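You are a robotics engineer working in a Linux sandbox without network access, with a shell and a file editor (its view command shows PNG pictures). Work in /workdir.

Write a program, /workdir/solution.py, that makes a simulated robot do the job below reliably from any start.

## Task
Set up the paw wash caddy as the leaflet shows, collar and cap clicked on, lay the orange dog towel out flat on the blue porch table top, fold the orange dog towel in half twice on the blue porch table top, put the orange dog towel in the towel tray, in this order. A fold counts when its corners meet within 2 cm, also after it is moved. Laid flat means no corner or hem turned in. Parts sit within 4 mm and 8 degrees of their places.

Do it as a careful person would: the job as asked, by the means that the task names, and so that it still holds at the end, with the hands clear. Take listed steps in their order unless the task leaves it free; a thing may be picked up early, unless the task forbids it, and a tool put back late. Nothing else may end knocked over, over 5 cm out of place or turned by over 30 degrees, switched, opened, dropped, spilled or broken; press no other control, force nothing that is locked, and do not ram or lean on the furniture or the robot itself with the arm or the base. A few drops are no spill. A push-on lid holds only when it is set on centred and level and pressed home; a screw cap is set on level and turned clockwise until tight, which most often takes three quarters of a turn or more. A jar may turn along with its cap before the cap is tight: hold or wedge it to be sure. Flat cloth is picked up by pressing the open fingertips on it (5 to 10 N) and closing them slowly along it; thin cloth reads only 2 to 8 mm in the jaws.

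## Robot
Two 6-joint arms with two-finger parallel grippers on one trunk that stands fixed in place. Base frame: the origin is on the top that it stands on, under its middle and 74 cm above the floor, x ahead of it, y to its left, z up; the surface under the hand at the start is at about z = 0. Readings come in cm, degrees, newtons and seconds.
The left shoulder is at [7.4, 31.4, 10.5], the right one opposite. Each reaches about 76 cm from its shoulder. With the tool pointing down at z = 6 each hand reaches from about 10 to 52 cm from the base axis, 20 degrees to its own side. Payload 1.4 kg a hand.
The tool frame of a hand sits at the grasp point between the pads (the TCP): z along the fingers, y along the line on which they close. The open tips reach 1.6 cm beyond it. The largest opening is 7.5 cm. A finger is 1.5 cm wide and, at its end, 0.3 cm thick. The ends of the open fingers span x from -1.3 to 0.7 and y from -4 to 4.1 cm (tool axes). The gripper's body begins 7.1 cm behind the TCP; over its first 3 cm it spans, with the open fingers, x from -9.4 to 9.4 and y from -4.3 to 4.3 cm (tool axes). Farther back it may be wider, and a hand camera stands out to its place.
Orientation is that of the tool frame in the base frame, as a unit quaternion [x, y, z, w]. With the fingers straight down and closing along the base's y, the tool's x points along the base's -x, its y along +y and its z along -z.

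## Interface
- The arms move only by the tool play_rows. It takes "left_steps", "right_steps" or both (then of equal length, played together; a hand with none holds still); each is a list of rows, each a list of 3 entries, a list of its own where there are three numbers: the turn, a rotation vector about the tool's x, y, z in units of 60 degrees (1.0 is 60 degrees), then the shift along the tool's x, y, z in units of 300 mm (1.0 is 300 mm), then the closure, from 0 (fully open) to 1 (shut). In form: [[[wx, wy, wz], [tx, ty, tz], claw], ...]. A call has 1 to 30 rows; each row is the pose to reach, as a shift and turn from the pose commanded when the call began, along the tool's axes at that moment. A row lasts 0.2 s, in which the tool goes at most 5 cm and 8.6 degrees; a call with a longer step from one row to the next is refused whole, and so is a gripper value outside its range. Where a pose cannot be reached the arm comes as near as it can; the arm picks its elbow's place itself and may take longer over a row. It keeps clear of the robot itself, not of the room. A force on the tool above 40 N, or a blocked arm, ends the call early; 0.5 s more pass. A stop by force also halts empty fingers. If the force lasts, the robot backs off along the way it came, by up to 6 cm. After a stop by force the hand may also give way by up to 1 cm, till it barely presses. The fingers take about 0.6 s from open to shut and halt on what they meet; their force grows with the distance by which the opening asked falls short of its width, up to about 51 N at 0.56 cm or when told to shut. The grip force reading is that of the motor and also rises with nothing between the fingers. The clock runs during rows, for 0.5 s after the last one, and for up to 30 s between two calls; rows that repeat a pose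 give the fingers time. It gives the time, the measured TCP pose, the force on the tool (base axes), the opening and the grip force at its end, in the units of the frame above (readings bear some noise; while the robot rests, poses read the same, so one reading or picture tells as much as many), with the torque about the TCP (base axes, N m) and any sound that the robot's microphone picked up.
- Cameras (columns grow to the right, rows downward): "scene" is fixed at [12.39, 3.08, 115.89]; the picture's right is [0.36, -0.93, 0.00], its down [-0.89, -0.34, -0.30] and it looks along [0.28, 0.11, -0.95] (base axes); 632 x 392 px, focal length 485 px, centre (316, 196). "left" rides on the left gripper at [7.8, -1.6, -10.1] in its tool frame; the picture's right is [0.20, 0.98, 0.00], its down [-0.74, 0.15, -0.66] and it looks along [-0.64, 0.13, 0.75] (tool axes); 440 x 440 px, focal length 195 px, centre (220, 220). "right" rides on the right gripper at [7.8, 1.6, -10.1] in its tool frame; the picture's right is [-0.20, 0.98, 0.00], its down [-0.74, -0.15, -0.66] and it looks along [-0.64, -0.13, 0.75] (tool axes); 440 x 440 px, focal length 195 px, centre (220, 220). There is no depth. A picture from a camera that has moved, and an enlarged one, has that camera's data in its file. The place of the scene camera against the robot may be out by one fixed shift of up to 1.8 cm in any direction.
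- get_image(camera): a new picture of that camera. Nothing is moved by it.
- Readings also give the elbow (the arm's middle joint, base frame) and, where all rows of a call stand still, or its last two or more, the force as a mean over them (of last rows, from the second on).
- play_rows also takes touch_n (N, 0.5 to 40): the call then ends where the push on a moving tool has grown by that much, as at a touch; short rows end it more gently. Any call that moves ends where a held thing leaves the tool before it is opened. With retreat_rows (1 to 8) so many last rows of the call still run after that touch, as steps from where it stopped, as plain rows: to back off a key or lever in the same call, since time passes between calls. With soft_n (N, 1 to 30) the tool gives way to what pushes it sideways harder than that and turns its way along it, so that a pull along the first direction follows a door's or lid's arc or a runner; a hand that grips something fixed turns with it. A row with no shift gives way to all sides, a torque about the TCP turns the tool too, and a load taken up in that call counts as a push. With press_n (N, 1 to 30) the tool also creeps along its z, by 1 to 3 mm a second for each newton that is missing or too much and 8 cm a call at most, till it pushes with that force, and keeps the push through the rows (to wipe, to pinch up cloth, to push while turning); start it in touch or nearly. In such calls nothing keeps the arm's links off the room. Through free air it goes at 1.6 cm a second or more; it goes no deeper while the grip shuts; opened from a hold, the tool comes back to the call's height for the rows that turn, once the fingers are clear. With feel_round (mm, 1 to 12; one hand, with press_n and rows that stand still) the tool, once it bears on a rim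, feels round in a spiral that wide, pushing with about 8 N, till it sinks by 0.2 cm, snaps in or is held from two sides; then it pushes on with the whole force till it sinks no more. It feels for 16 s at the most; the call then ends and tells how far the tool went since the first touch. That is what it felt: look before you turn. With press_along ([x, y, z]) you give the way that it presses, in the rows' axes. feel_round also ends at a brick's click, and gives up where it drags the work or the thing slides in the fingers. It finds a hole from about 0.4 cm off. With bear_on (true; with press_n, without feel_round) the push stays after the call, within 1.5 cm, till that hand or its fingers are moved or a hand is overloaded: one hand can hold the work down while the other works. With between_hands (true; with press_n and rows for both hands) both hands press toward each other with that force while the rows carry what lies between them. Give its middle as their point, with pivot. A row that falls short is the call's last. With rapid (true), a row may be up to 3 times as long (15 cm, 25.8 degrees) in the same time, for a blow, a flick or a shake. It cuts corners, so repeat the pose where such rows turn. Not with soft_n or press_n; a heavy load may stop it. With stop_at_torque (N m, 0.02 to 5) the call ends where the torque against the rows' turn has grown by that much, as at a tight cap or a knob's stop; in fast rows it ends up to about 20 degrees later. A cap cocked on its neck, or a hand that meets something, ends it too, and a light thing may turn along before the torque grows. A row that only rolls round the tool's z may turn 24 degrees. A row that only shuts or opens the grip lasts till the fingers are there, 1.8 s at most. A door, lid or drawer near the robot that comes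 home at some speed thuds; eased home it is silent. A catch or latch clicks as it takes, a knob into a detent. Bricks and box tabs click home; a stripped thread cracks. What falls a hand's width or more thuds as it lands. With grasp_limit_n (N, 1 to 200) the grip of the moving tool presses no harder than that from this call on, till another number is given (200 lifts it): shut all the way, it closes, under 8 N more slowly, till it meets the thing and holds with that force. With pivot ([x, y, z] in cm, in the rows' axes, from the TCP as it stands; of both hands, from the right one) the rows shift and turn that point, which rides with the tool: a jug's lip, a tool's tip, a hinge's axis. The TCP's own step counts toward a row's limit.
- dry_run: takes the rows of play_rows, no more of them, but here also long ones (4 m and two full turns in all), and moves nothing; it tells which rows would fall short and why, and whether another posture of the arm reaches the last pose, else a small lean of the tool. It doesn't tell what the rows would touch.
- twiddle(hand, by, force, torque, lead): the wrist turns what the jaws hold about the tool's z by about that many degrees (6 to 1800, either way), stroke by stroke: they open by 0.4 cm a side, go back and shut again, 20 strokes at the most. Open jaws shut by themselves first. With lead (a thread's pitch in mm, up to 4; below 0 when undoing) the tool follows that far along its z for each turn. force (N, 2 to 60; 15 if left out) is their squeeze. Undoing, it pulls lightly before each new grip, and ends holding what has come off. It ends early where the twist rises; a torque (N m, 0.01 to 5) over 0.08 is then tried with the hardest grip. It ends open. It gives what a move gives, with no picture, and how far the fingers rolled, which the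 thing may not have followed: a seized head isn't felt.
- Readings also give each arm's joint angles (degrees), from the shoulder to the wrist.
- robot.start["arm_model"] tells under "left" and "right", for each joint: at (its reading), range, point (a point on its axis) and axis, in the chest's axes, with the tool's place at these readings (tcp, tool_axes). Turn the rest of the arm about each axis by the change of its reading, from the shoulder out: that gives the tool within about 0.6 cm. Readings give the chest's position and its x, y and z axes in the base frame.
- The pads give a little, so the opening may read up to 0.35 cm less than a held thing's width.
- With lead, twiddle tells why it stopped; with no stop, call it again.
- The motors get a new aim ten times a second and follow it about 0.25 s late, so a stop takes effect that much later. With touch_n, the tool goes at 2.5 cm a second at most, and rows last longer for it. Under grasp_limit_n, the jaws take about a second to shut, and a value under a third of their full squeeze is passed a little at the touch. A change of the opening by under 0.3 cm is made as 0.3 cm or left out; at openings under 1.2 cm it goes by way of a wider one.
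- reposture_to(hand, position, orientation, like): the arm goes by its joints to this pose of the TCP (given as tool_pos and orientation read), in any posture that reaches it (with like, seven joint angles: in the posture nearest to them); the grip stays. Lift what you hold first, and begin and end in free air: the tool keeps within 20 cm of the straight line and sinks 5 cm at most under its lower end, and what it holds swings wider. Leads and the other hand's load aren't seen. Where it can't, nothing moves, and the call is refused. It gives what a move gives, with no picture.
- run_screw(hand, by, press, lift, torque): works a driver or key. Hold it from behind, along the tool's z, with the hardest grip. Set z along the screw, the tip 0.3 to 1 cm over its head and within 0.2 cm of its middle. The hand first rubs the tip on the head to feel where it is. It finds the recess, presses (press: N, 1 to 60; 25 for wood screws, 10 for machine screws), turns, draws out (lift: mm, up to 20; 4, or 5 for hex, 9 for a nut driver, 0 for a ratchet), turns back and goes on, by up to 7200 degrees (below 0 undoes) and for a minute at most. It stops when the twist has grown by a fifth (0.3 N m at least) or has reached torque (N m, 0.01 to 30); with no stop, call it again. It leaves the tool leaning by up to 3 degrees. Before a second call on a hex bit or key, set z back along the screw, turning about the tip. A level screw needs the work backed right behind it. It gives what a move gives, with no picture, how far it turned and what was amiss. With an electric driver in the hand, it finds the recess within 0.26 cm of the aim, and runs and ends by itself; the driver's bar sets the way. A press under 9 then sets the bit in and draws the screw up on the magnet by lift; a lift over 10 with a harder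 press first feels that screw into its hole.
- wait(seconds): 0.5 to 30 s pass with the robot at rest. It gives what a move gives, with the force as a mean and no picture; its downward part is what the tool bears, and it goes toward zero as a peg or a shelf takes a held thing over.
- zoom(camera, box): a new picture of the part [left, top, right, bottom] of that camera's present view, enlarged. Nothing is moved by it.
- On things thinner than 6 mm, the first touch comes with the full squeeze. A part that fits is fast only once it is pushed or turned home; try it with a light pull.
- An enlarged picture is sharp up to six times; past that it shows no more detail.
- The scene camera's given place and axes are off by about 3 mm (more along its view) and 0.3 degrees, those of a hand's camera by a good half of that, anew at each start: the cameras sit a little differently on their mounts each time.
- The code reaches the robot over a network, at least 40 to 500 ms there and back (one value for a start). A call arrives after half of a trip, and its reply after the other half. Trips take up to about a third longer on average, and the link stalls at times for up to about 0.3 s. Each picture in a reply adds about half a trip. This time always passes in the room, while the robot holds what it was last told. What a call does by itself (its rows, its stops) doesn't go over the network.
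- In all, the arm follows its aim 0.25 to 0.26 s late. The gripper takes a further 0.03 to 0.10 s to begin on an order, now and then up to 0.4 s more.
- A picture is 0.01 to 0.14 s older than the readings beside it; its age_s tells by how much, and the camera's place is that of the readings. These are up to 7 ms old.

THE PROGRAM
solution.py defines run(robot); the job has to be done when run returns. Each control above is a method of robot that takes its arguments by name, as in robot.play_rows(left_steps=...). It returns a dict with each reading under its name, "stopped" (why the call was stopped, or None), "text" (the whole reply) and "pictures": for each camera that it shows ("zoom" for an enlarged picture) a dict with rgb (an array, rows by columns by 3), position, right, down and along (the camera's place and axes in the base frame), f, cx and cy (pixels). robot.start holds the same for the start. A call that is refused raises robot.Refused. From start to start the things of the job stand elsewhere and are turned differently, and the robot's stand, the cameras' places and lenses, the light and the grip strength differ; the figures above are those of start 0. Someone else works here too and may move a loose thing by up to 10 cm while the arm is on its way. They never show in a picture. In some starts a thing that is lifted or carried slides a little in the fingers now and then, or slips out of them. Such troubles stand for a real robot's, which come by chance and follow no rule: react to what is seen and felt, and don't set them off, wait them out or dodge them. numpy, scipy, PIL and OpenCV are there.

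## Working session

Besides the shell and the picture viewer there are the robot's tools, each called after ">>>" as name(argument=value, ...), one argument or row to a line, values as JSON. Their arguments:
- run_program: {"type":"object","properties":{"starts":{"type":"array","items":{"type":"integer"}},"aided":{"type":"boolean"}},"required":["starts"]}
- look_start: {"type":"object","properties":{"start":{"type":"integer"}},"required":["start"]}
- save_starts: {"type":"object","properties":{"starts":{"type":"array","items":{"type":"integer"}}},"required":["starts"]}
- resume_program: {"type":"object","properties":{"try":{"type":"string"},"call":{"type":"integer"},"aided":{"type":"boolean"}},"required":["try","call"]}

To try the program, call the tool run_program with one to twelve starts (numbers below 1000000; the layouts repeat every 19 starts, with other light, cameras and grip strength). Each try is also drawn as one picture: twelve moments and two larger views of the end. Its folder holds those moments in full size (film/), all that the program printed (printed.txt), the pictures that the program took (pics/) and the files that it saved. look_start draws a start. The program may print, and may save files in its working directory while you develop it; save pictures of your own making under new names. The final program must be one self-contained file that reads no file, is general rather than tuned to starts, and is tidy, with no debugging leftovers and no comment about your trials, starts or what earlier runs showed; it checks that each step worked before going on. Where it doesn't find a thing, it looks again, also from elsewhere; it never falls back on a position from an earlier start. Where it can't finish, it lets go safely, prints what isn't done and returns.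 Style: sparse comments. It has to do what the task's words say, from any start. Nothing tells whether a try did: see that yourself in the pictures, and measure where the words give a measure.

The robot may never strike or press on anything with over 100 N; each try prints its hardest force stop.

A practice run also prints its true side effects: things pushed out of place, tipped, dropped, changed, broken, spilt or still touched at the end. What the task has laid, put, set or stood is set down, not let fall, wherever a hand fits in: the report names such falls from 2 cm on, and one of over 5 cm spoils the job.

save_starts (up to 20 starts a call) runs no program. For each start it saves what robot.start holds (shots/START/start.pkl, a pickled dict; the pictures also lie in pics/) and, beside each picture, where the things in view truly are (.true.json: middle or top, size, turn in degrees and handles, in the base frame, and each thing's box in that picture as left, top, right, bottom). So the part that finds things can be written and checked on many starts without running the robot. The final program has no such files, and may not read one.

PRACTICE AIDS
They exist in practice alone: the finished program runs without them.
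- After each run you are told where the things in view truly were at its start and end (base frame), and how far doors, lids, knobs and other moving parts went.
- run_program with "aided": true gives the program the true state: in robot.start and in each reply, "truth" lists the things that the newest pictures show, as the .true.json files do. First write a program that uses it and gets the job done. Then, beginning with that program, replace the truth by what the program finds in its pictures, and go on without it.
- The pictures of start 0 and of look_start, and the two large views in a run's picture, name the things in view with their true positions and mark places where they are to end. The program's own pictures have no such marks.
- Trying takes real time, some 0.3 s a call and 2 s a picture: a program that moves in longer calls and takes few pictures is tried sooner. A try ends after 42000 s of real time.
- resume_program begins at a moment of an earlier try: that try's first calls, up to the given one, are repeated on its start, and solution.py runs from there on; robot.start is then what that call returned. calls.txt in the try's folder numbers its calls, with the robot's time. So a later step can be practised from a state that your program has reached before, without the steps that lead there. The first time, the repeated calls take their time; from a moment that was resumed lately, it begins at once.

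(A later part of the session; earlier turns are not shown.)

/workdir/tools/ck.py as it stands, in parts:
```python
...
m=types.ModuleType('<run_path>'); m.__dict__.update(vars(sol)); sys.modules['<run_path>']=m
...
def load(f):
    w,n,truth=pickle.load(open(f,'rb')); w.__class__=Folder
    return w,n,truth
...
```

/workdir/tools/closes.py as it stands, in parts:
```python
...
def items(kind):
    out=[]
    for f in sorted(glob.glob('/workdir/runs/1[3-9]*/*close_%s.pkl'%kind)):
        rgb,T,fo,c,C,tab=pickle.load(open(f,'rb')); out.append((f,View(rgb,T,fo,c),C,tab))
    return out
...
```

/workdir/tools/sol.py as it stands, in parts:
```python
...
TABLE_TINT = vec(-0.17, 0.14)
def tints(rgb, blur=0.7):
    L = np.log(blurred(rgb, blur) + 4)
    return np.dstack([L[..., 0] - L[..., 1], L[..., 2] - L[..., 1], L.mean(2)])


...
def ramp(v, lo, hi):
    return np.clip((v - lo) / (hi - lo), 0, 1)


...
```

```bash
cd /workdir && cat src/b_arm.py && sed -n 1,175p src/m_job.py
```

```text
JOINTS = [0, 1, 3, 4, 5, 6]
DRAG = vec(0.18, 1.0, 0.7, 0.7, 0.5, 0.45)
STIFFNESS = np.radians([80, 80, 80, 10, 10, 10])
RUN_UP = vec(0.5, 0.9, 0.9, 1.0, 0.9, 1.0)
OPEN = 7.5
DEG6 = vec(1, 1, 1, *np.radians([1, 1, 1]))


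class Arm:
    """Kinematics and state of one arm. `errors` holds base shift, joint offsets and camera shift."""

    def __init__(self, side, start):
        self.side = side
        self.out = 1 if side == 'left' else -1
        m = start['arm_model'][side]
        chest = np.array(start['chest position'], float)
        self.zero = np.array(m['at'], float)[JOINTS]
        self.range = np.array(m['range'], float)[JOINTS]
        self.points = np.array(m['point'], float)[JOINTS] + chest
        self.axes = unit(np.array(m['axis'], float)[JOINTS])
        self.tool = frame(m['tcp'] + chest, Rotation.from_matrix(np.array(m['tool_axes']).T).as_matrix())
        self.base = self.points[0] * [1, 1, 0]
        self.errors = np.zeros(18)
        self.claw = 0.0
        self.lag = np.array([-DRAG, DRAG])
        self.update(start)
        self.aim = self.q.copy()
        self.synced = False
        self.mount = inv(self.read) @ View.of(start['pictures'][side]).T

    def update(self, reply):
        s = self.side
        self.read = frame(reply[s + '_tool_pos'], Rotation.from_quat(reply[s + '_orientation']).as_matrix())
        rounded = np.array(reply[s + '_joint angles'], float)[JOINTS]
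        exact = self.solve(self.read, rounded)
        self.q = rounded if exact is None else (rounded + exact) / 2
        self.force = np.array(reply[s + '_contact_force'], float)
        self.opening = reply[s + '_opening']

    def chain(self, q):
        R, t, points, axes = np.eye(3), np.zeros(3), [], []
        for point, axis, a in zip(self.points, self.axes, np.radians(q - self.zero)):
            points.append(R @ point + t)
            axes.append(R @ axis)
            Q = turn(axis * a)
            R, t = R @ Q, R @ (point - Q @ point) + t
        return frame(t, R) @ self.tool, np.array(points), np.array(axes)

    def solve(self, T, q):
        q = np.array(q, float)
        for _ in range(20):
            now, points, axes = self.chain(q)
            e = np.r_[T[:3, 3] - now[:3, 3], 20 * turn_of(T[:3, :3] @ now[:3, :3].T)]
            if np.abs(e).max() < 2e-3:
                return q
            J = np.vstack([np.cross(axes, now[:3, 3] - points).T, 20 * axes.T])
            step = np.linalg.solve(J.T @ J + 0.05 * np.eye(6), J.T @ e)
            q += np.degrees(step * min(1, 0.5 / np.abs(step).max()))
        return None

    def stand(self, errors):
        return frame(self.base, np.eye(3)) @ twist(errors[:6] * DEG6) @ frame(-self.base, np.eye(3))

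    def pose(self, q=None, errors=None):
        """Where the tool truly is at these readings."""
        errors = self.errors if errors is None else errors
        return self.stand(errors) @ self.chain((self.q if q is None else q) + errors[6:12])[0]

    def lens(self, errors=None):
        return self.mount @ twist((self.errors if errors is None else errors)[12:] * DEG6)

    def camera(self, q=None, errors=None):
        return self.pose(q, errors) @ self.lens(errors)

    def ik(self, T, near=None, margin=3.5):
        """Readings at which the tool truly has this pose, or None."""
        if near is None:
            bearing = heading(T[:3, 3] - self.base)
            near = vec(self.axes[0, 2] * bearing, 30, 85, 45, 90, 0)
            for roll in (0, 70, -70):
                q = self.ik(T, near + [0, 0, 0, 0, 0, roll], margin)
                if q is not None:
                    return q
            return None
        q = self.solve(inv(self.stand(self.errors)) @ T, near + self.errors[6:12])
        if q is None:
            return None
        q -= self.errors[6:12]
        return q if (q > self.range[:, 0] + margin).all() and (q < self.range[:, 1] - margin).all() else None

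    def trail(self, way):
        """How far each joint stays behind its aim when it moves this way (1 or -1)."""
        return np.where(way > 0, self.lag[1], self.lag[0])

    def learn(self, way):
        """Takes the present lag as that of the joints that have just come this way (0: unknown)."""
        lag = np.clip(self.aim - self.q, -2.5 * DRAG - 0.3, 2.5 * DRAG + 0.3)
        change = np.where(way == 0, 0, lag - self.trail(way))
        self.lag = self.lag + change * np.where([way < 0, way > 0], 1.0, 0.5)
        middle = self.lag.mean(0)
        half = np.clip((self.lag[1] - self.lag[0]) / 2, 0.6 * DRAG, 1.6 * DRAG)
        middle = np.where(way == 0, middle, lag - way * half)
        self.lag = np.array([middle - half, middle + half])

    def jacobian(self, q, point):
        """Shift (cm) and turn (degrees) of a point of the room that rides with the tool, per degree."""
        _, points, axes = self.chain(q + self.errors[6:12])
        stand = self.stand(self.errors)
        axes = axes @ stand[:3, :3].T
        return np.vstack([np.radians(1) * np.cross(axes, point - apply(stand, points)).T, axes.T])

    def strain(self, q, point, force):
        """How far the aim has to lie beyond q for the tool to exert this force at that point."""
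        return self.jacobian(q, point)[:3].T @ force / np.radians(100) / STIFFNESS

    def bearing(self, p):
        return heading(p - self.base)

    def links(self, q=None):
        """Balls (centres, radii) that wrap the arm up to the wrist."""
        P = apply(self.stand(self.errors), self.chain((self.q if q is None else q) + self.errors[6:12])[1])
        P[0, 2] = 0
        knuckle = P[2] + 6 * about(square_to(toward(self.bearing(P[-1]))), -76) @ unit(P[3] - P[2])
        P = np.insert(P, 3, knuckle, 0)
        balls = [(a + t * (b - a), r) for a, b, r in zip(P[:-1], P[1:], (5, 5, 6, 5.5, 4.5, 4.5))
                 for t in np.linspace(0, 1, int(np.linalg.norm(b - a) / 3) + 2)]
        return np.array([c for c, _ in balls]), np.array([r for _, r in balls], float)


def hand_shape(opening):
    """Balls (centres in tool axes, radii) that wrap the fingers and the gripper's body."""
    balls = []
    for z in np.arange(1.2, -6.1, -0.8):
        thick = np.interp(-z, [-1.6, 5.5], [0.2, 1.15])
        heel = np.interp(-z, [-1.6, 2.5, 4, 5.2], [-1.1, -5, -6.5, -9.4])
        for x in np.linspace(0.5 - thick, heel + thick, int((0.5 - heel) / 1.2) + 2):
            balls += [(x, s * (opening / 2 + thick), z, thick + 0.15) for s in (1, -1)]
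    balls += [(x, y, -7.4, 1.4) for x in np.linspace(-8.2, -0.6, 5) for y in np.linspace(-4, 4, 5)]
    balls += [(-4.4, 0, z, 3.3) for z in (-10, -13, -16)]
    balls = np.array(balls)
    return balls[:, :3], balls[:, 3]


def hand_balls(arm, opening):
    centres, radii = hand_shape(opening)
    eye = arm.mount[:3, 3] - 1.1 * arm.mount[:3, 2]
    rod = [eye + t * (vec(-2, 0, -12) - eye) for t in (0, 0.25, 0.45, 0.65, 0.85)]
    return np.vstack([centres, rod]), np.r_[radii, 1.9, 1, 1, 1, 1]


class Body:
    """Both arms, moved through rows that are worked out in joint angles."""

    def __init__(self, robot):
        self.robot = robot
        self.left, self.right = Arm('left', robot.start), Arm('right', robot.start)
        self.arms = (self.left, self.right)
        self.heard = ''

    def call(self, name, **args):
        try:
            reply = getattr(self.robot, name)(**args)
        except self.robot.Refused as why:
            raise Failed(f'{name} was refused: {why}')
        for arm in self.arms:
            if arm.side + '_tool_pos' in reply:
                arm.update(reply)
        self.heard += str(reply.get('heard', ''))
        dbg_call(self, name, args, reply)  #DBG
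        return reply

    def sync(self, arm):
        """After a stop the commanded pose is unknown: command one outright."""
        aim = np.clip(arm.aim, arm.range[:, 0] + 2, arm.range[:, 1] - 2)
        T = arm.chain(aim)[0]
        try:
            self.call('reposture_to', hand=arm.side, position=T[:3, 3].tolist(),
                      orientation=Rotation.from_matrix(T[:3, :3]).as_quat().tolist(),
                      like=np.insert(arm.q, 2, 0).tolist())
        except Failed as why:
            dbg('no sync', why)  #DBG
            return
        arm.aim, arm.synced = aim, True

    def play(self, paths, claws=None, **options):
        """paths: {arm: joint angles, one set a row}. Returns the last reply; ends at a stop."""
        n = max(len(p) for p in paths.values())
        claws = {arm: np.atleast_1d((claws or {}).get(arm, arm.claw)) for arm in paths}
        for first in range(0, n, 30):
            args, ends = dict(options), {}
            for arm, path in paths.items():
                part, shut = ([rows[min(k, len(rows) - 1)] for k in range(first, min(n, first + 30))]
                              for rows in (path, claws[arm]))
                back = inv(arm.chain(arm.aim)[0])
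                steps = [back @ arm.chain(q)[0] for q in part]
                args[arm.side + '_steps'] = [[(np.degrees(turn_of(D[:3, :3])) / 60).tolist(),
                                              (D[:3, 3] / 30).tolist(), float(c)] for D, c in zip(steps, shut)]
                ends[arm] = np.array(part[-1]), shut[-1]
            reply = self.call('play_rows', **args)
            for arm in paths:
                arm.aim, arm.claw = ends[arm]
            short = any('out of reach' in key for key in reply)
            if reply['stopped'] or short or 'press_n' in options:
                for arm in paths:
                    arm.aim, arm.synced = arm.q.copy(), False
                reply['stopped'] = reply['stopped'] or (short and 'out of reach') or None
                break
        return reply

    @staticmethod
    def split(arm, stops, speed):
        """Rows through these joint angles, at most `speed` cm each."""
        rows, last = [], arm.aim
        for q in stops:
            poses = [arm.chain(x)[0] for x in np.linspace(last, q, 7)]
            far, angle = 6 * np.max([gap(*pair) for pair in zip(poses, poses[1:])], 0)
            swing = np.abs(q - last).max()
            n = int(max(far / speed, angle / min(6.0, 3 * speed), swing / min(5.0, 3 * speed))) + 1
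            rows += [last + (q - last) * k / n for k in range(1, n + 1)]
            last = q
        return rows

    @staticmethod
    def line(arm, poses, step=2.0, begin=None):
        """Joint angles along straight lines through true poses."""
        q = arm.q if begin is None else begin
        last, out = arm.pose(q), []
        for T in poses:
            far, angle = gap(last, T)
            n = int(max(far / step, angle / 6)) + 1
            for k in range(1, n + 1):
                q = arm.ik(blend(last, T, k / n), q, margin=2.5 if k == n else 0.5)
                if q is None:
                    raise Failed(f'the {arm.side} hand cannot reach {np.round(T[:3, 3])}')
                out.append(q)
            last = T
        return out

    @staticmethod
    def lead(arm, path):
        """Adds to a path what each joint needs to overcome its friction."""
        out, last, ahead = [], arm.q, np.clip(arm.aim - arm.q, *arm.lag)
        for q in path:
            ahead = np.clip(ahead + 12 * DRAG * (q - last), *arm.lag)
            out.append(np.clip(q + ahead, arm.range[:, 0] + 1.2, arm.range[:, 1] - 1.2))
            last = q
        return out

    def follow(self, arm, path, speed=3.0, claw=None, **options):
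        rows = self.split(arm, self.lead(arm, path), speed)
        return self.play({arm: rows}, None if claw is None else {arm: claw}, **options)

    def move(self, arm, *poses, speed=3.0, claw=None, **options):
        return self.follow(arm, self.line(arm, poses, 0.8 * speed), speed, claw, **options)

    def arrive(self, arm, T, away):
        """Backs off toward `away` and comes to T in one run of every joint, so that their lag repeats."""
        back, goal = self.line(arm, [shifted(T, away), T], 99)[-2:]
        way = np.where(goal >= back, 1, -1)
        back = goal - way * np.maximum(np.abs(goal - back), RUN_UP)
        aims = [back + arm.trail(np.where(way * (back - arm.q) < 0, -way, way)), back + arm.trail(way), goal + arm.trail(way)]
        rows = self.split(arm, aims[:1], 1.5) + aims[:1] + [aims[1] + t * (aims[2] - aims[1]) for t in (0.25, 0.5, 0.75, 1, 1, 1)]
        reply = self.play({arm: rows})
        if not reply['stopped']:
            arm.learn(way)
        return reply

    def relax(self, arms, claws=None):
        """Takes the push off these arms."""
        self.play({arm: self.split(arm, [(arm.aim + arm.q) / 2, arm.q, arm.q], 2.5) for arm in arms}, claws)

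    def grip(self, arm, width, rows=3, **options):
        return self.play({arm: [arm.aim] * rows}, {arm: float(np.clip(1 - width / OPEN, 0, 1))}, **options)
# The sine of the least angle from which a camera has the table in plain view.
STEEP = 0.6


def plainly(view, points, blockers, slope=STEEP):
    """Which of the points the view shows, and well from above."""
    return (view.inside(view.project(points), 8) & ((points - view.eye) @ view.T[:3, 2] > 2)
            & ~hidden(view, points, blockers) & (unit(view.eye - points)[:, 2] > slope))


class Worker(Body):
    """Looking and getting about among the things on the table."""

    def __init__(self, robot):
        super().__init__(robot)
        self.cameras = {name: View.of(pic) for name, pic in robot.start['pictures'].items()}
        self.survey = Survey(self, self.cameras['scene'].T)
        self.posts = {'unknown': PARTS_BLANKET, 'towel': (42, -10, 24, 7.5), 'mast': (0, 0, 6, 150)}
        self.tables = {}
        self.load = {arm: NOTHING for arm in self.arms}
        self.filled = []
        self.marks = {'caddy': Caddy(self.filled), 'tray': Tray()}
        self.index = {}

    def place(self, name):
        return flat_pose(self.survey.places[self.index[name]])

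    @property
    def caddy(self):
        return self.place('caddy')

    def look(self, arm=None, at=None, pad=0.0):
        """A picture of a hand's camera or the scene camera, enlarged on the points `at` if given."""
        name = 'scene' if arm is None else arm.side
        T = self.survey.scene() if arm is None else arm.camera()
        whole = self.cameras[name].at(T)
        if at is not None:
            at = np.atleast_2d(at)
            uv = whole.project(at)
            size = np.array(whole.rgb.shape[1::-1])
            rim = 3 + pad * whole.f / np.linalg.norm(at - whole.eye, axis=1).min()
            lo, hi = np.clip(uv.min(0) - rim, 0, size), np.clip(uv.max(0) + rim, 0, size)
            half = size * np.clip(((hi - lo) / size).max(), 1 / 6, 1) / 2
            if half[0] < 0.45 * size[0]:
                mid = np.clip((lo + hi) / 2, half, size - half)
                box = np.rint(np.r_[mid - half, mid + half]).astype(int).tolist()
                return View.of(self.call('zoom', camera=name, box=box)['pictures']['zoom']).at(T)
        return View.of(self.call('get_image', camera=name)['pictures'][name]).at(T)

    def hand(self, arm, q=None, opening=None, loaded=True):
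        centres, radii = hand_balls(arm, arm.opening if opening is None else opening)
        if loaded:
            centres, radii = join((centres, radii), self.load[arm])
        return apply(arm.pose(q), centres), radii

    def robot_balls(self):
        return join(*[part for arm in self.arms for part in (self.hand(arm), arm.links())])

    def blockers(self):
        return self.robot_balls()

    def evidence(self, arm=None, at=None, pad=0.0):
        name = 'scene' if arm is None else arm.side
        balls = join(*[b for a in self.arms for b in (self.hand(a, loaded=a is not arm), a.links())])
        if name not in self.tables:
            self.tables[name] = table_tone(self.look(arm), balls)
        return Evidence(self.look(arm, at, pad), self.tables[name], balls)

    def clear(self, arm, path, opening=None, ignore=()):
        """The least distance of the hand and its load from the things about and from its own shoulder."""
        centres, radii = join(hand_balls(arm, arm.opening if opening is None else opening), self.load[arm])
        posts = np.vstack([post for name, post in self.posts.items() if name not in ignore]
                          + [(*arm.base[:2], 0, 15)])
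        least = 20.0
        for q in path:
            posts[-1, 2] = np.interp(q[2], [124, 131], [6.5, 9])
            c = apply(arm.pose(q), centres)
            near = posts[np.hypot(*(posts[:, :2] - c[:, :2].mean(0)).T) < posts[:, 2] + 22]
            if len(near):
                out = np.hypot(c[:, None, 0] - near[:, 0], c[:, None, 1] - near[:, 1]) - near[:, 2]
                up = c[:, None, 2] - near[:, 3]
                d = np.hypot(np.maximum(out, 0), np.maximum(up, 0)) + np.minimum(np.maximum(out, up), 0)
                least = min(least, (d.min(1) - radii).min())
        return least

    def ground_room(self, arm, q):
        centres, radii = self.hand(arm, q, loaded=False)
        return (centres[:, 2] - radii).min()

    def upward(self, arm, q, height):
        """Joint angles over the same spot at this height, leaning out as far as that needs."""
        T = arm.pose(q)
        axis = np.cross(toward(arm.bearing(T[:3, 3])), UP)
        for lean in range(0, 70, 4):
            high = arm.ik(frame([T[0, 3], T[1, 3], max(height, T[2, 3])], turn(axis * np.radians(lean)) @ T[:3, :3]), q)
            if high is not None:
                return high
        return q

    def leaning(self, arm, p, R):
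        """The pose with the tips at p that leans out from the turn R no more than its reach needs."""
        axis = np.cross(toward(arm.bearing(p)), UP)
        for lean in range(0, 100, 2):
            T = tip_pose(p, about(axis, lean) @ R)
            if arm.ik(T, margin=6) is not None:
                return T
        raise Failed(f'the {arm.side} hand cannot reach {np.round(p)}')

    def travel(self, arm, goal, claw=None, speed=4.0, ignore=()):
        """Goes to these joint angles, over the things on the table."""
        if goal is None:
            raise Failed(f'a place is out of reach of the {arm.side} hand')
        if not arm.synced:
            self.sync(arm)
        need = min(2.0, self.clear(arm, [arm.q], None, ignore) - 0.2, self.clear(arm, [goal], None, ignore) - 0.2)
        floor = min(3.0, *[self.hand(arm, q)[0][:, 2].min() - 0.3 for q in (arm.q, goal)])
        best = (-99, None)
        for height in (None, 12, 15, 18, 21, 24, 28):
            stops = [goal] if height is None else [self.upward(arm, arm.q, height), self.upward(arm, goal, height), goal]
            path = self.split(arm, stops, 2.5)
            low = min(self.hand(arm, q)[0][:, 2].min() for q in path)
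            room = min(self.clear(arm, path, None, ignore), need + low - floor)
            best = max(best, (room, stops), key=lambda b: b[0])
            if room >= need:
                break
        dbg('travel', arm.side, arm.pose(goal)[:3, 3], 'height', height, 'room', round(best[0], 1), round(need, 1))  #DBG
        stops = best[1]
        stops[-1] = self.lead(arm, stops)[-1]
        rows = self.split(arm, stops, speed)
        reply = self.play({arm: rows}, None if claw is None else {arm: claw})
        if reply['stopped']:
            if 'left the tool' not in reply['stopped']:
                reached = np.argmin(np.abs(rows - arm.q).max(1))
                self.play({arm: self.split(arm, rows[:max(1, reached - 1)][::-1][:8], speed)})
            raise Failed(f"the {arm.side} hand was stopped on its way: {reply['stopped']}")

    def park(self, arms, region):
        """Folds the arms back to where they hide the least of these points from the scene camera."""
        view = self.cameras['scene'].at(self.survey.scene())
        for arm in arms:
            options = []
            for swing in (0, 25, 50, 75, 100):
                for radius in (17, 24):
                    q = arm.ik(hand_pose(arm.base + radius * toward(arm.out * swing) + 22 * UP, arm.out * swing, 32))
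                    if q is not None:
                        hides = hidden(view, region, join(self.hand(arm, q), arm.links(q))).mean()
                        options.append((hides + 1e-4 * np.abs(q - arm.q).max(), q))
            self.travel(arm, min(options, key=lambda o: o[0])[1])

    def overhead(self, arm, p):
        """Joint angles that have the hand's camera look down on p."""
        way = toward(arm.bearing(p))
        over = arm.base + np.clip((p - arm.base) @ way - 3, 20, 46) * way + (21 if len(self.load[arm][1]) else 15) * UP
        return arm.ik(self.leaning(arm, over, hand_pose(p, heading(way), 0)[:3, :3]))

    def look_down_on(self, arm, p):
        self.travel(arm, self.overhead(arm, p))

    def in_plain_view(self, points):
        """Tells if the scene camera sees most of these points well."""
        return plainly(self.cameras['scene'].at(self.survey.scene()), points, self.robot_balls()).mean() > 0.6

    def overlook(self, arm, points):
        """The camera for these points: None for the scene camera, or else this arm, moved over them."""
        if self.in_plain_view(points):
            return None
        self.look_down_on(arm, points.mean(0))
        return arm

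    def viewpoint(self, arm, spot, targets, yaw, pitch, roll=0, share=0.9):
        """Joint angles near the given hand pose from which the camera sees the targets past the fingers."""
        whole = self.cameras[arm.side]
        tries = sorted((abs(a) + 1.5 * abs(b), a, b) for a in range(-60, 61, 10) for b in range(-24, 41, 8))
        for _, a, b in tries:
            T = hand_pose(spot, yaw + a, pitch + b, roll)
```

```bash
cd /workdir && cat tools/smoke.py /tmp/sm1.py tools/build.py; grep -n "'red'" -B12 -A6 src/f_find.py | sed -n 1,60p
```

```text
import sys; sys.path.insert(0,'/workdir/tools')
from ck import *
import time
os.chdir('/tmp')
sol.dbg_img=lambda *a:None; sol.dbg_keep=lambda *a:None
class Fake(Folder):
    cloth=0.45
    def call(self,name,**a):
        sol._STATE['reply']={'left_gripper_force':0,'right_gripper_force':0}
        for arm in self.arms:
            rows=a.get(arm.side+'_steps')
            if rows:
                last=np.eye(4)
                for r in rows:
                    T=frame(np.array(r[1])*30,turn(np.radians(np.array(r[0])*60))); d=gap(last,T); last=T
                    assert d[0]<5 and d[1]<8.6,d
                    assert 0<=r[2]<=1
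            arm.q=arm.aim.copy(); arm.opening=max(self.cloth,OPEN*(1-arm.claw))
        return {'stopped':None}
    def look(self,arm=None,at=None,pad=0):
        v=self.cameras['scene' if arm is None else arm.side].at(self.survey.scene() if arm is None else arm.camera())
        h,w=v.rgb.shape[:2]
        X=v.on_plane(np.stack(np.meshgrid(np.arange(w),np.arange(h)),-1),0.3)
        (x0,x1),(y0,y1)=self.rect()
        m=(X[...,0]>x0)&(X[...,0]<x1)&(X[...,1]>y0)&(X[...,1]<y1)
        return View(np.uint8(np.where(m[...,None],[170,65,30],[130,155,180])),v.T,v.f,v.c)
def fake(f):
    w=load(f)[0]; w.__class__=Fake; w.tables={}; w.home=vec(22,-1,0); w.edge=19.5; w.posts['towel']=(37,0,32,5.5)
    w.rect=lambda:((24,51.3),(-21.7,19.7)); w.evidence(); return w
import sys; sys.path.insert(0,'/workdir/tools')
from smoke import *
import sol
w=fake('143_start148/ck_flat_460.pkl') if False else fake('/workdir/runs/143_start148/ck_flat_460.pkl')
w.done=[]
sol.dbg_save=lambda *a:None
real=sol.find_corners
def fc(views,c,inward,count):
    t=time.time(); r=real(views,c,inward,count); print('find',len(views),len(r),round(time.time()-t,1))
    return c+np.random.normal(0,.3,(count,3))
sol.find_corners=fc
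Fake.moved=lambda s,n:False
sheet=w.see_towel(); print(sheet.corners())
t=time.time()
w.fold_across(sheet.corners()) if False else None
w.rect=lambda:((26,39.7),(-21.7,19.7))
fa=w.fold_along
def along(C):
    print('along',C)
    w.rect=lambda:((26,39.7),(1,21.7))
w.step(along,2,0)
def stow(C):
    print('stow',C); w.cloth=1.0
    w.stow(C)
    c=w.place('tray')[:2,3]
    w.rect=lambda:((c[0]-9,c[0]+11.7),(c[1]-6,c[1]+7.7))
w.step(stow,4,0)
print(w.check_tray(0), w.done, time.time()-t)
import sys,glob,os
os.chdir('/workdir')
final='final' in sys.argv
extra=[a for a in sys.argv[1:] if a.endswith('.py')]
files=sorted(glob.glob('src/[a-z]_*.py'))
if not final: files.insert(1,'src/dbg.py')
out=[]
for f in files+extra:
    t=open(f).read().strip('\n')
    if final: t='\n'.join(l for l in t.split('\n') if '#DBG' not in l)
    out.append(t)
src='\n\n\n'.join(out)+'\n'
compile(src,'solution.py','exec')
open('solution.py' if 'lib' not in sys.argv else 'tools/sol.py','w').write(src.replace("open('log.txt', 'w')","sys.stdout").replace('import pickle, os','import sys, pickle, os') if 'lib' in sys.argv else src)
print(len(src.split('\n')),'lines')
import ast,collections
_c=collections.Counter()
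for _n in ast.parse(open('/workdir/solution.py').read()).body:
    if isinstance(_n,ast.Assign): _c.update(x.id for x in ast.walk(_n.targets[0]) if isinstance(x,ast.Name))
    elif hasattr(_n,'name'): _c[_n.name]+=1
if [k for k,v in _c.items() if v>1 and k!='run']: print('!!! DUPLICATE NAMES',[k for k,v in _c.items() if v>1])
31-    a, b, light = t[..., 0], t[..., 1], t[..., 2]
32-    hue, strength = np.degrees(np.arctan2(b, a)), np.hypot(a, b)
33-    maps = {name: np.exp(-(wrap(hue - h) / (1.3 * spread)) ** 4) * ramp(strength, 0.6 * least, least)
34-            * ramp(light, lo - 0.3, lo) * ramp(light, hi + 0.3, hi)
35-            for name, (h, spread, least, lo, hi) in COLOURS.items() if names is None or name in names}
36-    if 'wood' in maps:
37-        maps['wood'] *= 1 - 0.8 * cv2.dilate(cv2.erode(maps['towel'], np.ones((3, 3))), np.ones((5, 5)))
38-    pale = ramp(np.hypot(a - 0.03, b + 0.04), 0.24, 0.14) * ramp(b - a, 0.2, 0.08)
39-    maps['white'] = pale * ramp(light, -1.3, -0.9)
40-    maps['label'] = ramp(np.hypot(a - 0.1, b + 0.13), 0.35, 0.2) * ramp(light, -1.4, -1.0)
41-    if 'wax' in maps:
42-        maps['wax'] = np.maximum(maps['wax'], ramp(light, -0.1, 0.1) * ramp(b, 0.0, -0.05) * ramp(strength, 0.4, 0.3))
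43:    maps['red'] = ramp(a, 0.18, 0.46) * ramp(b, 0.15, 0.0)
44-    maps['lit'] = ramp(light, -2.0, -1.6)
45-    maps['bristle'] = ramp(np.hypot(a - 0.05, b + 0.15), 0.35, 0.2) * ramp(light, -0.1, -0.4) * ramp(light, -2.2, -1.8)
46-    return {name: m.astype(np.float32) for name, m in maps.items()}
47-
48-
49-def silhouette(view, part, T, grow=0.0):
```

```bash
cd /workdir && sed -n 1,31p src/f_find.py; cat tools/ck.py; ls runs | tail -14; ls runs/145_start160 | sed 's/[0-9]\+//g' | sort | uniq -c
```

```text
# Hue (degrees), its spread, least saturation and the range of brightness, all against the table top.
COLOURS = {'teal': (176, 16, 0.42, -2.4, 0.2), 'lime': (253, 14, 0.5, -2.0, 0.5), 'pink': (18, 14, 0.42, -1.9, 0.3),
           'amber': (300, 13, 0.42, -1.4, 0.4), 'wood': (312, 12, 0.38, -2.4, -0.3), 'wax': (293, 18, 0.18, -0.7, 0.7),
           'towel': (331, 10, 0.6, -2.8, 0.2)}
TABLE_TINT = vec(-0.17, 0.14)


def tints(rgb, blur=0.7):
    L = np.log(blurred(rgb, blur) + 4)
    return np.dstack([L[..., 0] - L[..., 1], L[..., 2] - L[..., 1], L.mean(2)])


def table_tone(view, blockers):
    """The tints of the bare table top in this view."""
    X = np.array([(x, y, 0) for x in range(24, 58) for y in range(-22, 68)], float)
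    uv = view.project(X)
    t = sample(tints(view.rgb), uv[view.inside(uv) & ~hidden(view, X, blockers)])
    t = t[(np.abs(t[:, :2] - TABLE_TINT).max(1) < 0.3) & (t[:, 2] > np.median(t[:, 2]) - 0.15)]
    if len(t) < 20:
        raise Failed('the table top is not in view')
    return np.median(t[t[:, 1] - t[:, 0] >= np.percentile(t[:, 1] - t[:, 0], 30)], 0)


def ramp(v, lo, hi):
    return np.clip((v - lo) / (hi - lo), 0, 1)


def colour_maps(rgb, table, names=None):
    """How well each pixel fits each colour, from 0 to 1."""
    t = tints(rgb) - np.float32(np.r_[table[:2] - TABLE_TINT, table[2]])
    a, b, light = t[..., 0], t[..., 1], t[..., 2]
import sys, types, pickle, json, glob, os
sys.path.insert(0,'/workdir/tools')
import sol
from sol import *
from PIL import Image
m=types.ModuleType('<run_path>'); m.__dict__.update(vars(sol)); sys.modules['<run_path>']=m
m.Lab=Folder
def load(f):
    w,n,truth=pickle.load(open(f,'rb')); w.__class__=Folder
    return w,n,truth
def pic(f):
    d=json.load(open(f[:-4]+'.json'))
    return d,np.array(Image.open(f).convert('RGB'))
def pics(run):
    calls=[int(l.split()[0]) for l in open(run+'/calls.txt') if l[0].isdigit() and l.split()[3] in('zoom','get_image')]
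    files=sorted(glob.glob(run+'/pics/*.png'),key=lambda f:int(os.path.basename(f).split('_')[0]))
    files=[f for f in files if int(os.path.basename(f).split('_')[0])>0]
    return calls,files
def view_of(f,T):
    d,rgb=pic(f); d['rgb']=rgb
    return View.of(d).at(T)
143_start153
144_start146
145_start154
145_start155
145_start156
145_start157
145_start158
145_start159
145_start160
145_start161
145_start162
145_start163
145_start164
145_start165
      1 calls.txt
      1 ck_both_.pkl
     10 ck_flat_.pkl
     10 ck_half_.pkl
      7 ck_quarter_.pkl
     82 ck_spread_.pkl
      4 ck_tray_.pkl
      8 d_base.jpg
     14 d_caddy.jpg
     61 d_corner_left.jpg
     44 d_corner_right.jpg
      7 d_corner_scene.jpg
     17 d_down_left.jpg
     14 d_down_right.jpg
      1 d_gripped_balm.jpg
      1 d_gripped_brush.jpg
      1 d_gripped_cap.jpg
      1 d_gripped_collar.jpg
      1 d_gripped_liner.jpg
      1 d_gripped_soap.jpg
      1 d_gripped_washer.jpg
      6 d_held_balm.jpg
      8 d_held_brush.jpg
      6 d_held_cap.jpg
      6 d_held_collar.jpg
      5 d_held_liner.jpg
      6 d_held_soap.jpg
      6 d_held_washer.jpg
     22 d_mark.jpg
     10 d_mid_left.jpg
     10 d_mid_right.jpg
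     10 d_round_half_left.pkl
      7 d_round_half_right.pkl
      6 d_round_quarter.pkl
      3 d_round_tray.pkl
      1 d_seated_balm.jpg
      1 d_seated_brush.jpg
      1 d_seated_cap.jpg
      1 d_seated_collar.jpg
      1 d_seated_liner.jpg
      1 d_seated_soap.jpg
      1 d_seated_washer.jpg
      2 d_see_balm.jpg
      3 d_see_brush.jpg
      3 d_see_cap.jpg
      3 d_see_collar.jpg
      2 d_see_liner.jpg
      3 d_see_soap.jpg
      2 d_see_washer.jpg
    113 d_sheet.jpg
     17 d_shut_left.jpg
     14 d_shut_right.jpg
     10 d_towel_flat.jpg
     10 d_towel_half.jpg
      7 d_towel_quarter.jpg
      4 d_towel_tray.jpg
      1 film
      1 film.png
      1 log.txt
      1 pics
      1 printed.txt
      1 solution.py
```

```bash
cd /workdir && cat > /tmp/col.py <<'E'
import sys; sys.path.insert(0,'/workdir/tools')
from ck import *
res=[]
for R in sorted(glob.glob('/workdir/runs/14[35]_start*')):
    cks=glob.glob(R+'/ck_flat*')
    if not cks: continue
    w=load(cks[0])[0]
    fs=sorted(glob.glob(R+'/d*_towel_*.jpg')+glob.glob(R+'/d*_corner_*.jpg')[::6])
    best={}
    for f in fs:
        cam='left' if 'corner_left' in f else 'right' if 'corner_right' in f else 'scene'
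        if cam not in w.tables: continue
        rgb=np.array(Image.open(f)); tb=w.tables[cam]
        t=tints(rgb)-np.float32(np.r_[tb[:2]-TABLE_TINT,tb[2]]); a,b=t[...,0],t[...,1]
        old=ramp(a,.18,.46)*ramp(b,.15,0); new=old*ramp(a+.85*b,-.08,.04)
        d=cv2.erode(np.uint8((old>.5)&(new<=.5)),np.ones((2,2)))
        n=int(d.sum())
        if n>best.get(cam,(-1,))[0]:
            im=rgb.copy(); im[d>0]=(0,255,0); best[cam]=(n,f,im)
    print(R[-12:],{k:v[0] for k,v in best.items()})
    res+=best.values()
res.sort(key=lambda r:-r[0])
ims=[cv2.resize(r[2],(400,280)) for r in res[:9]]
print([r[1][14:] for r in res[:9]])
Image.fromarray(np.vstack([np.hstack(ims[i:i+3]) for i in (0,3,6)])).save('/workdir/v/m.jpg')
E
python3 /tmp/col.py
```

```text
143_start142 {'scene': 141, 'left': 76, 'right': 65}
143_start143 {'scene': 2930, 'left': 295}
143_start144 {'scene': 1186, 'right': 21, 'left': 377}
143_start145 {'scene': 218, 'right': 36, 'left': 338}
143_start147 {'scene': 383, 'right': 149, 'left': 41}
143_start148 {'scene': 461, 'left': 198, 'right': 67}
143_start149 {'scene': 286, 'left': 277, 'right': 243}
143_start150 {'scene': 477, 'left': 96, 'right': 364}
143_start151 {'scene': 110, 'left': 294, 'right': 192}
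143_start152 {'scene': 86, 'right': 78, 'left': 146}
143_start153 {'scene': 250, 'left': 426, 'right': 87}
145_start154 {'scene': 204, 'right': 135, 'left': 108}
145_start155 {'scene': 289, 'right': 387, 'left': 276}
145_start156 {'scene': 137, 'left': 102}
145_start158 {'scene': 174, 'right': 385, 'left': 297}
145_start159 {'scene': 597, 'left': 390, 'right': 430}
145_start160 {'scene': 590, 'left': 428, 'right': 139}
145_start161 {'scene': 265, 'left': 85, 'right': 43}
145_start162 {'scene': 347, 'left': 314, 'right': 191}
145_start163 {'scene': 470, 'left': 365, 'right': 420}
145_start164 {'scene': 168, 'left': 105, 'right': 317}
['143_start143/d0799_towel_quarter.jpg', '143_start144/d0675_corner_scene.jpg', '145_start159/d1225_corner_scene.jpg', '145_start160/d2425_towel_tray.jpg', '143_start150/d0784_corner_scene.jpg', '145_start163/d2045_towel_half.jpg', '143_start148/d0888_corner_scene.jpg', '145_start159/d2873_corner_right.jpg', '145_start160/d2138_corner_left.jpg']
```

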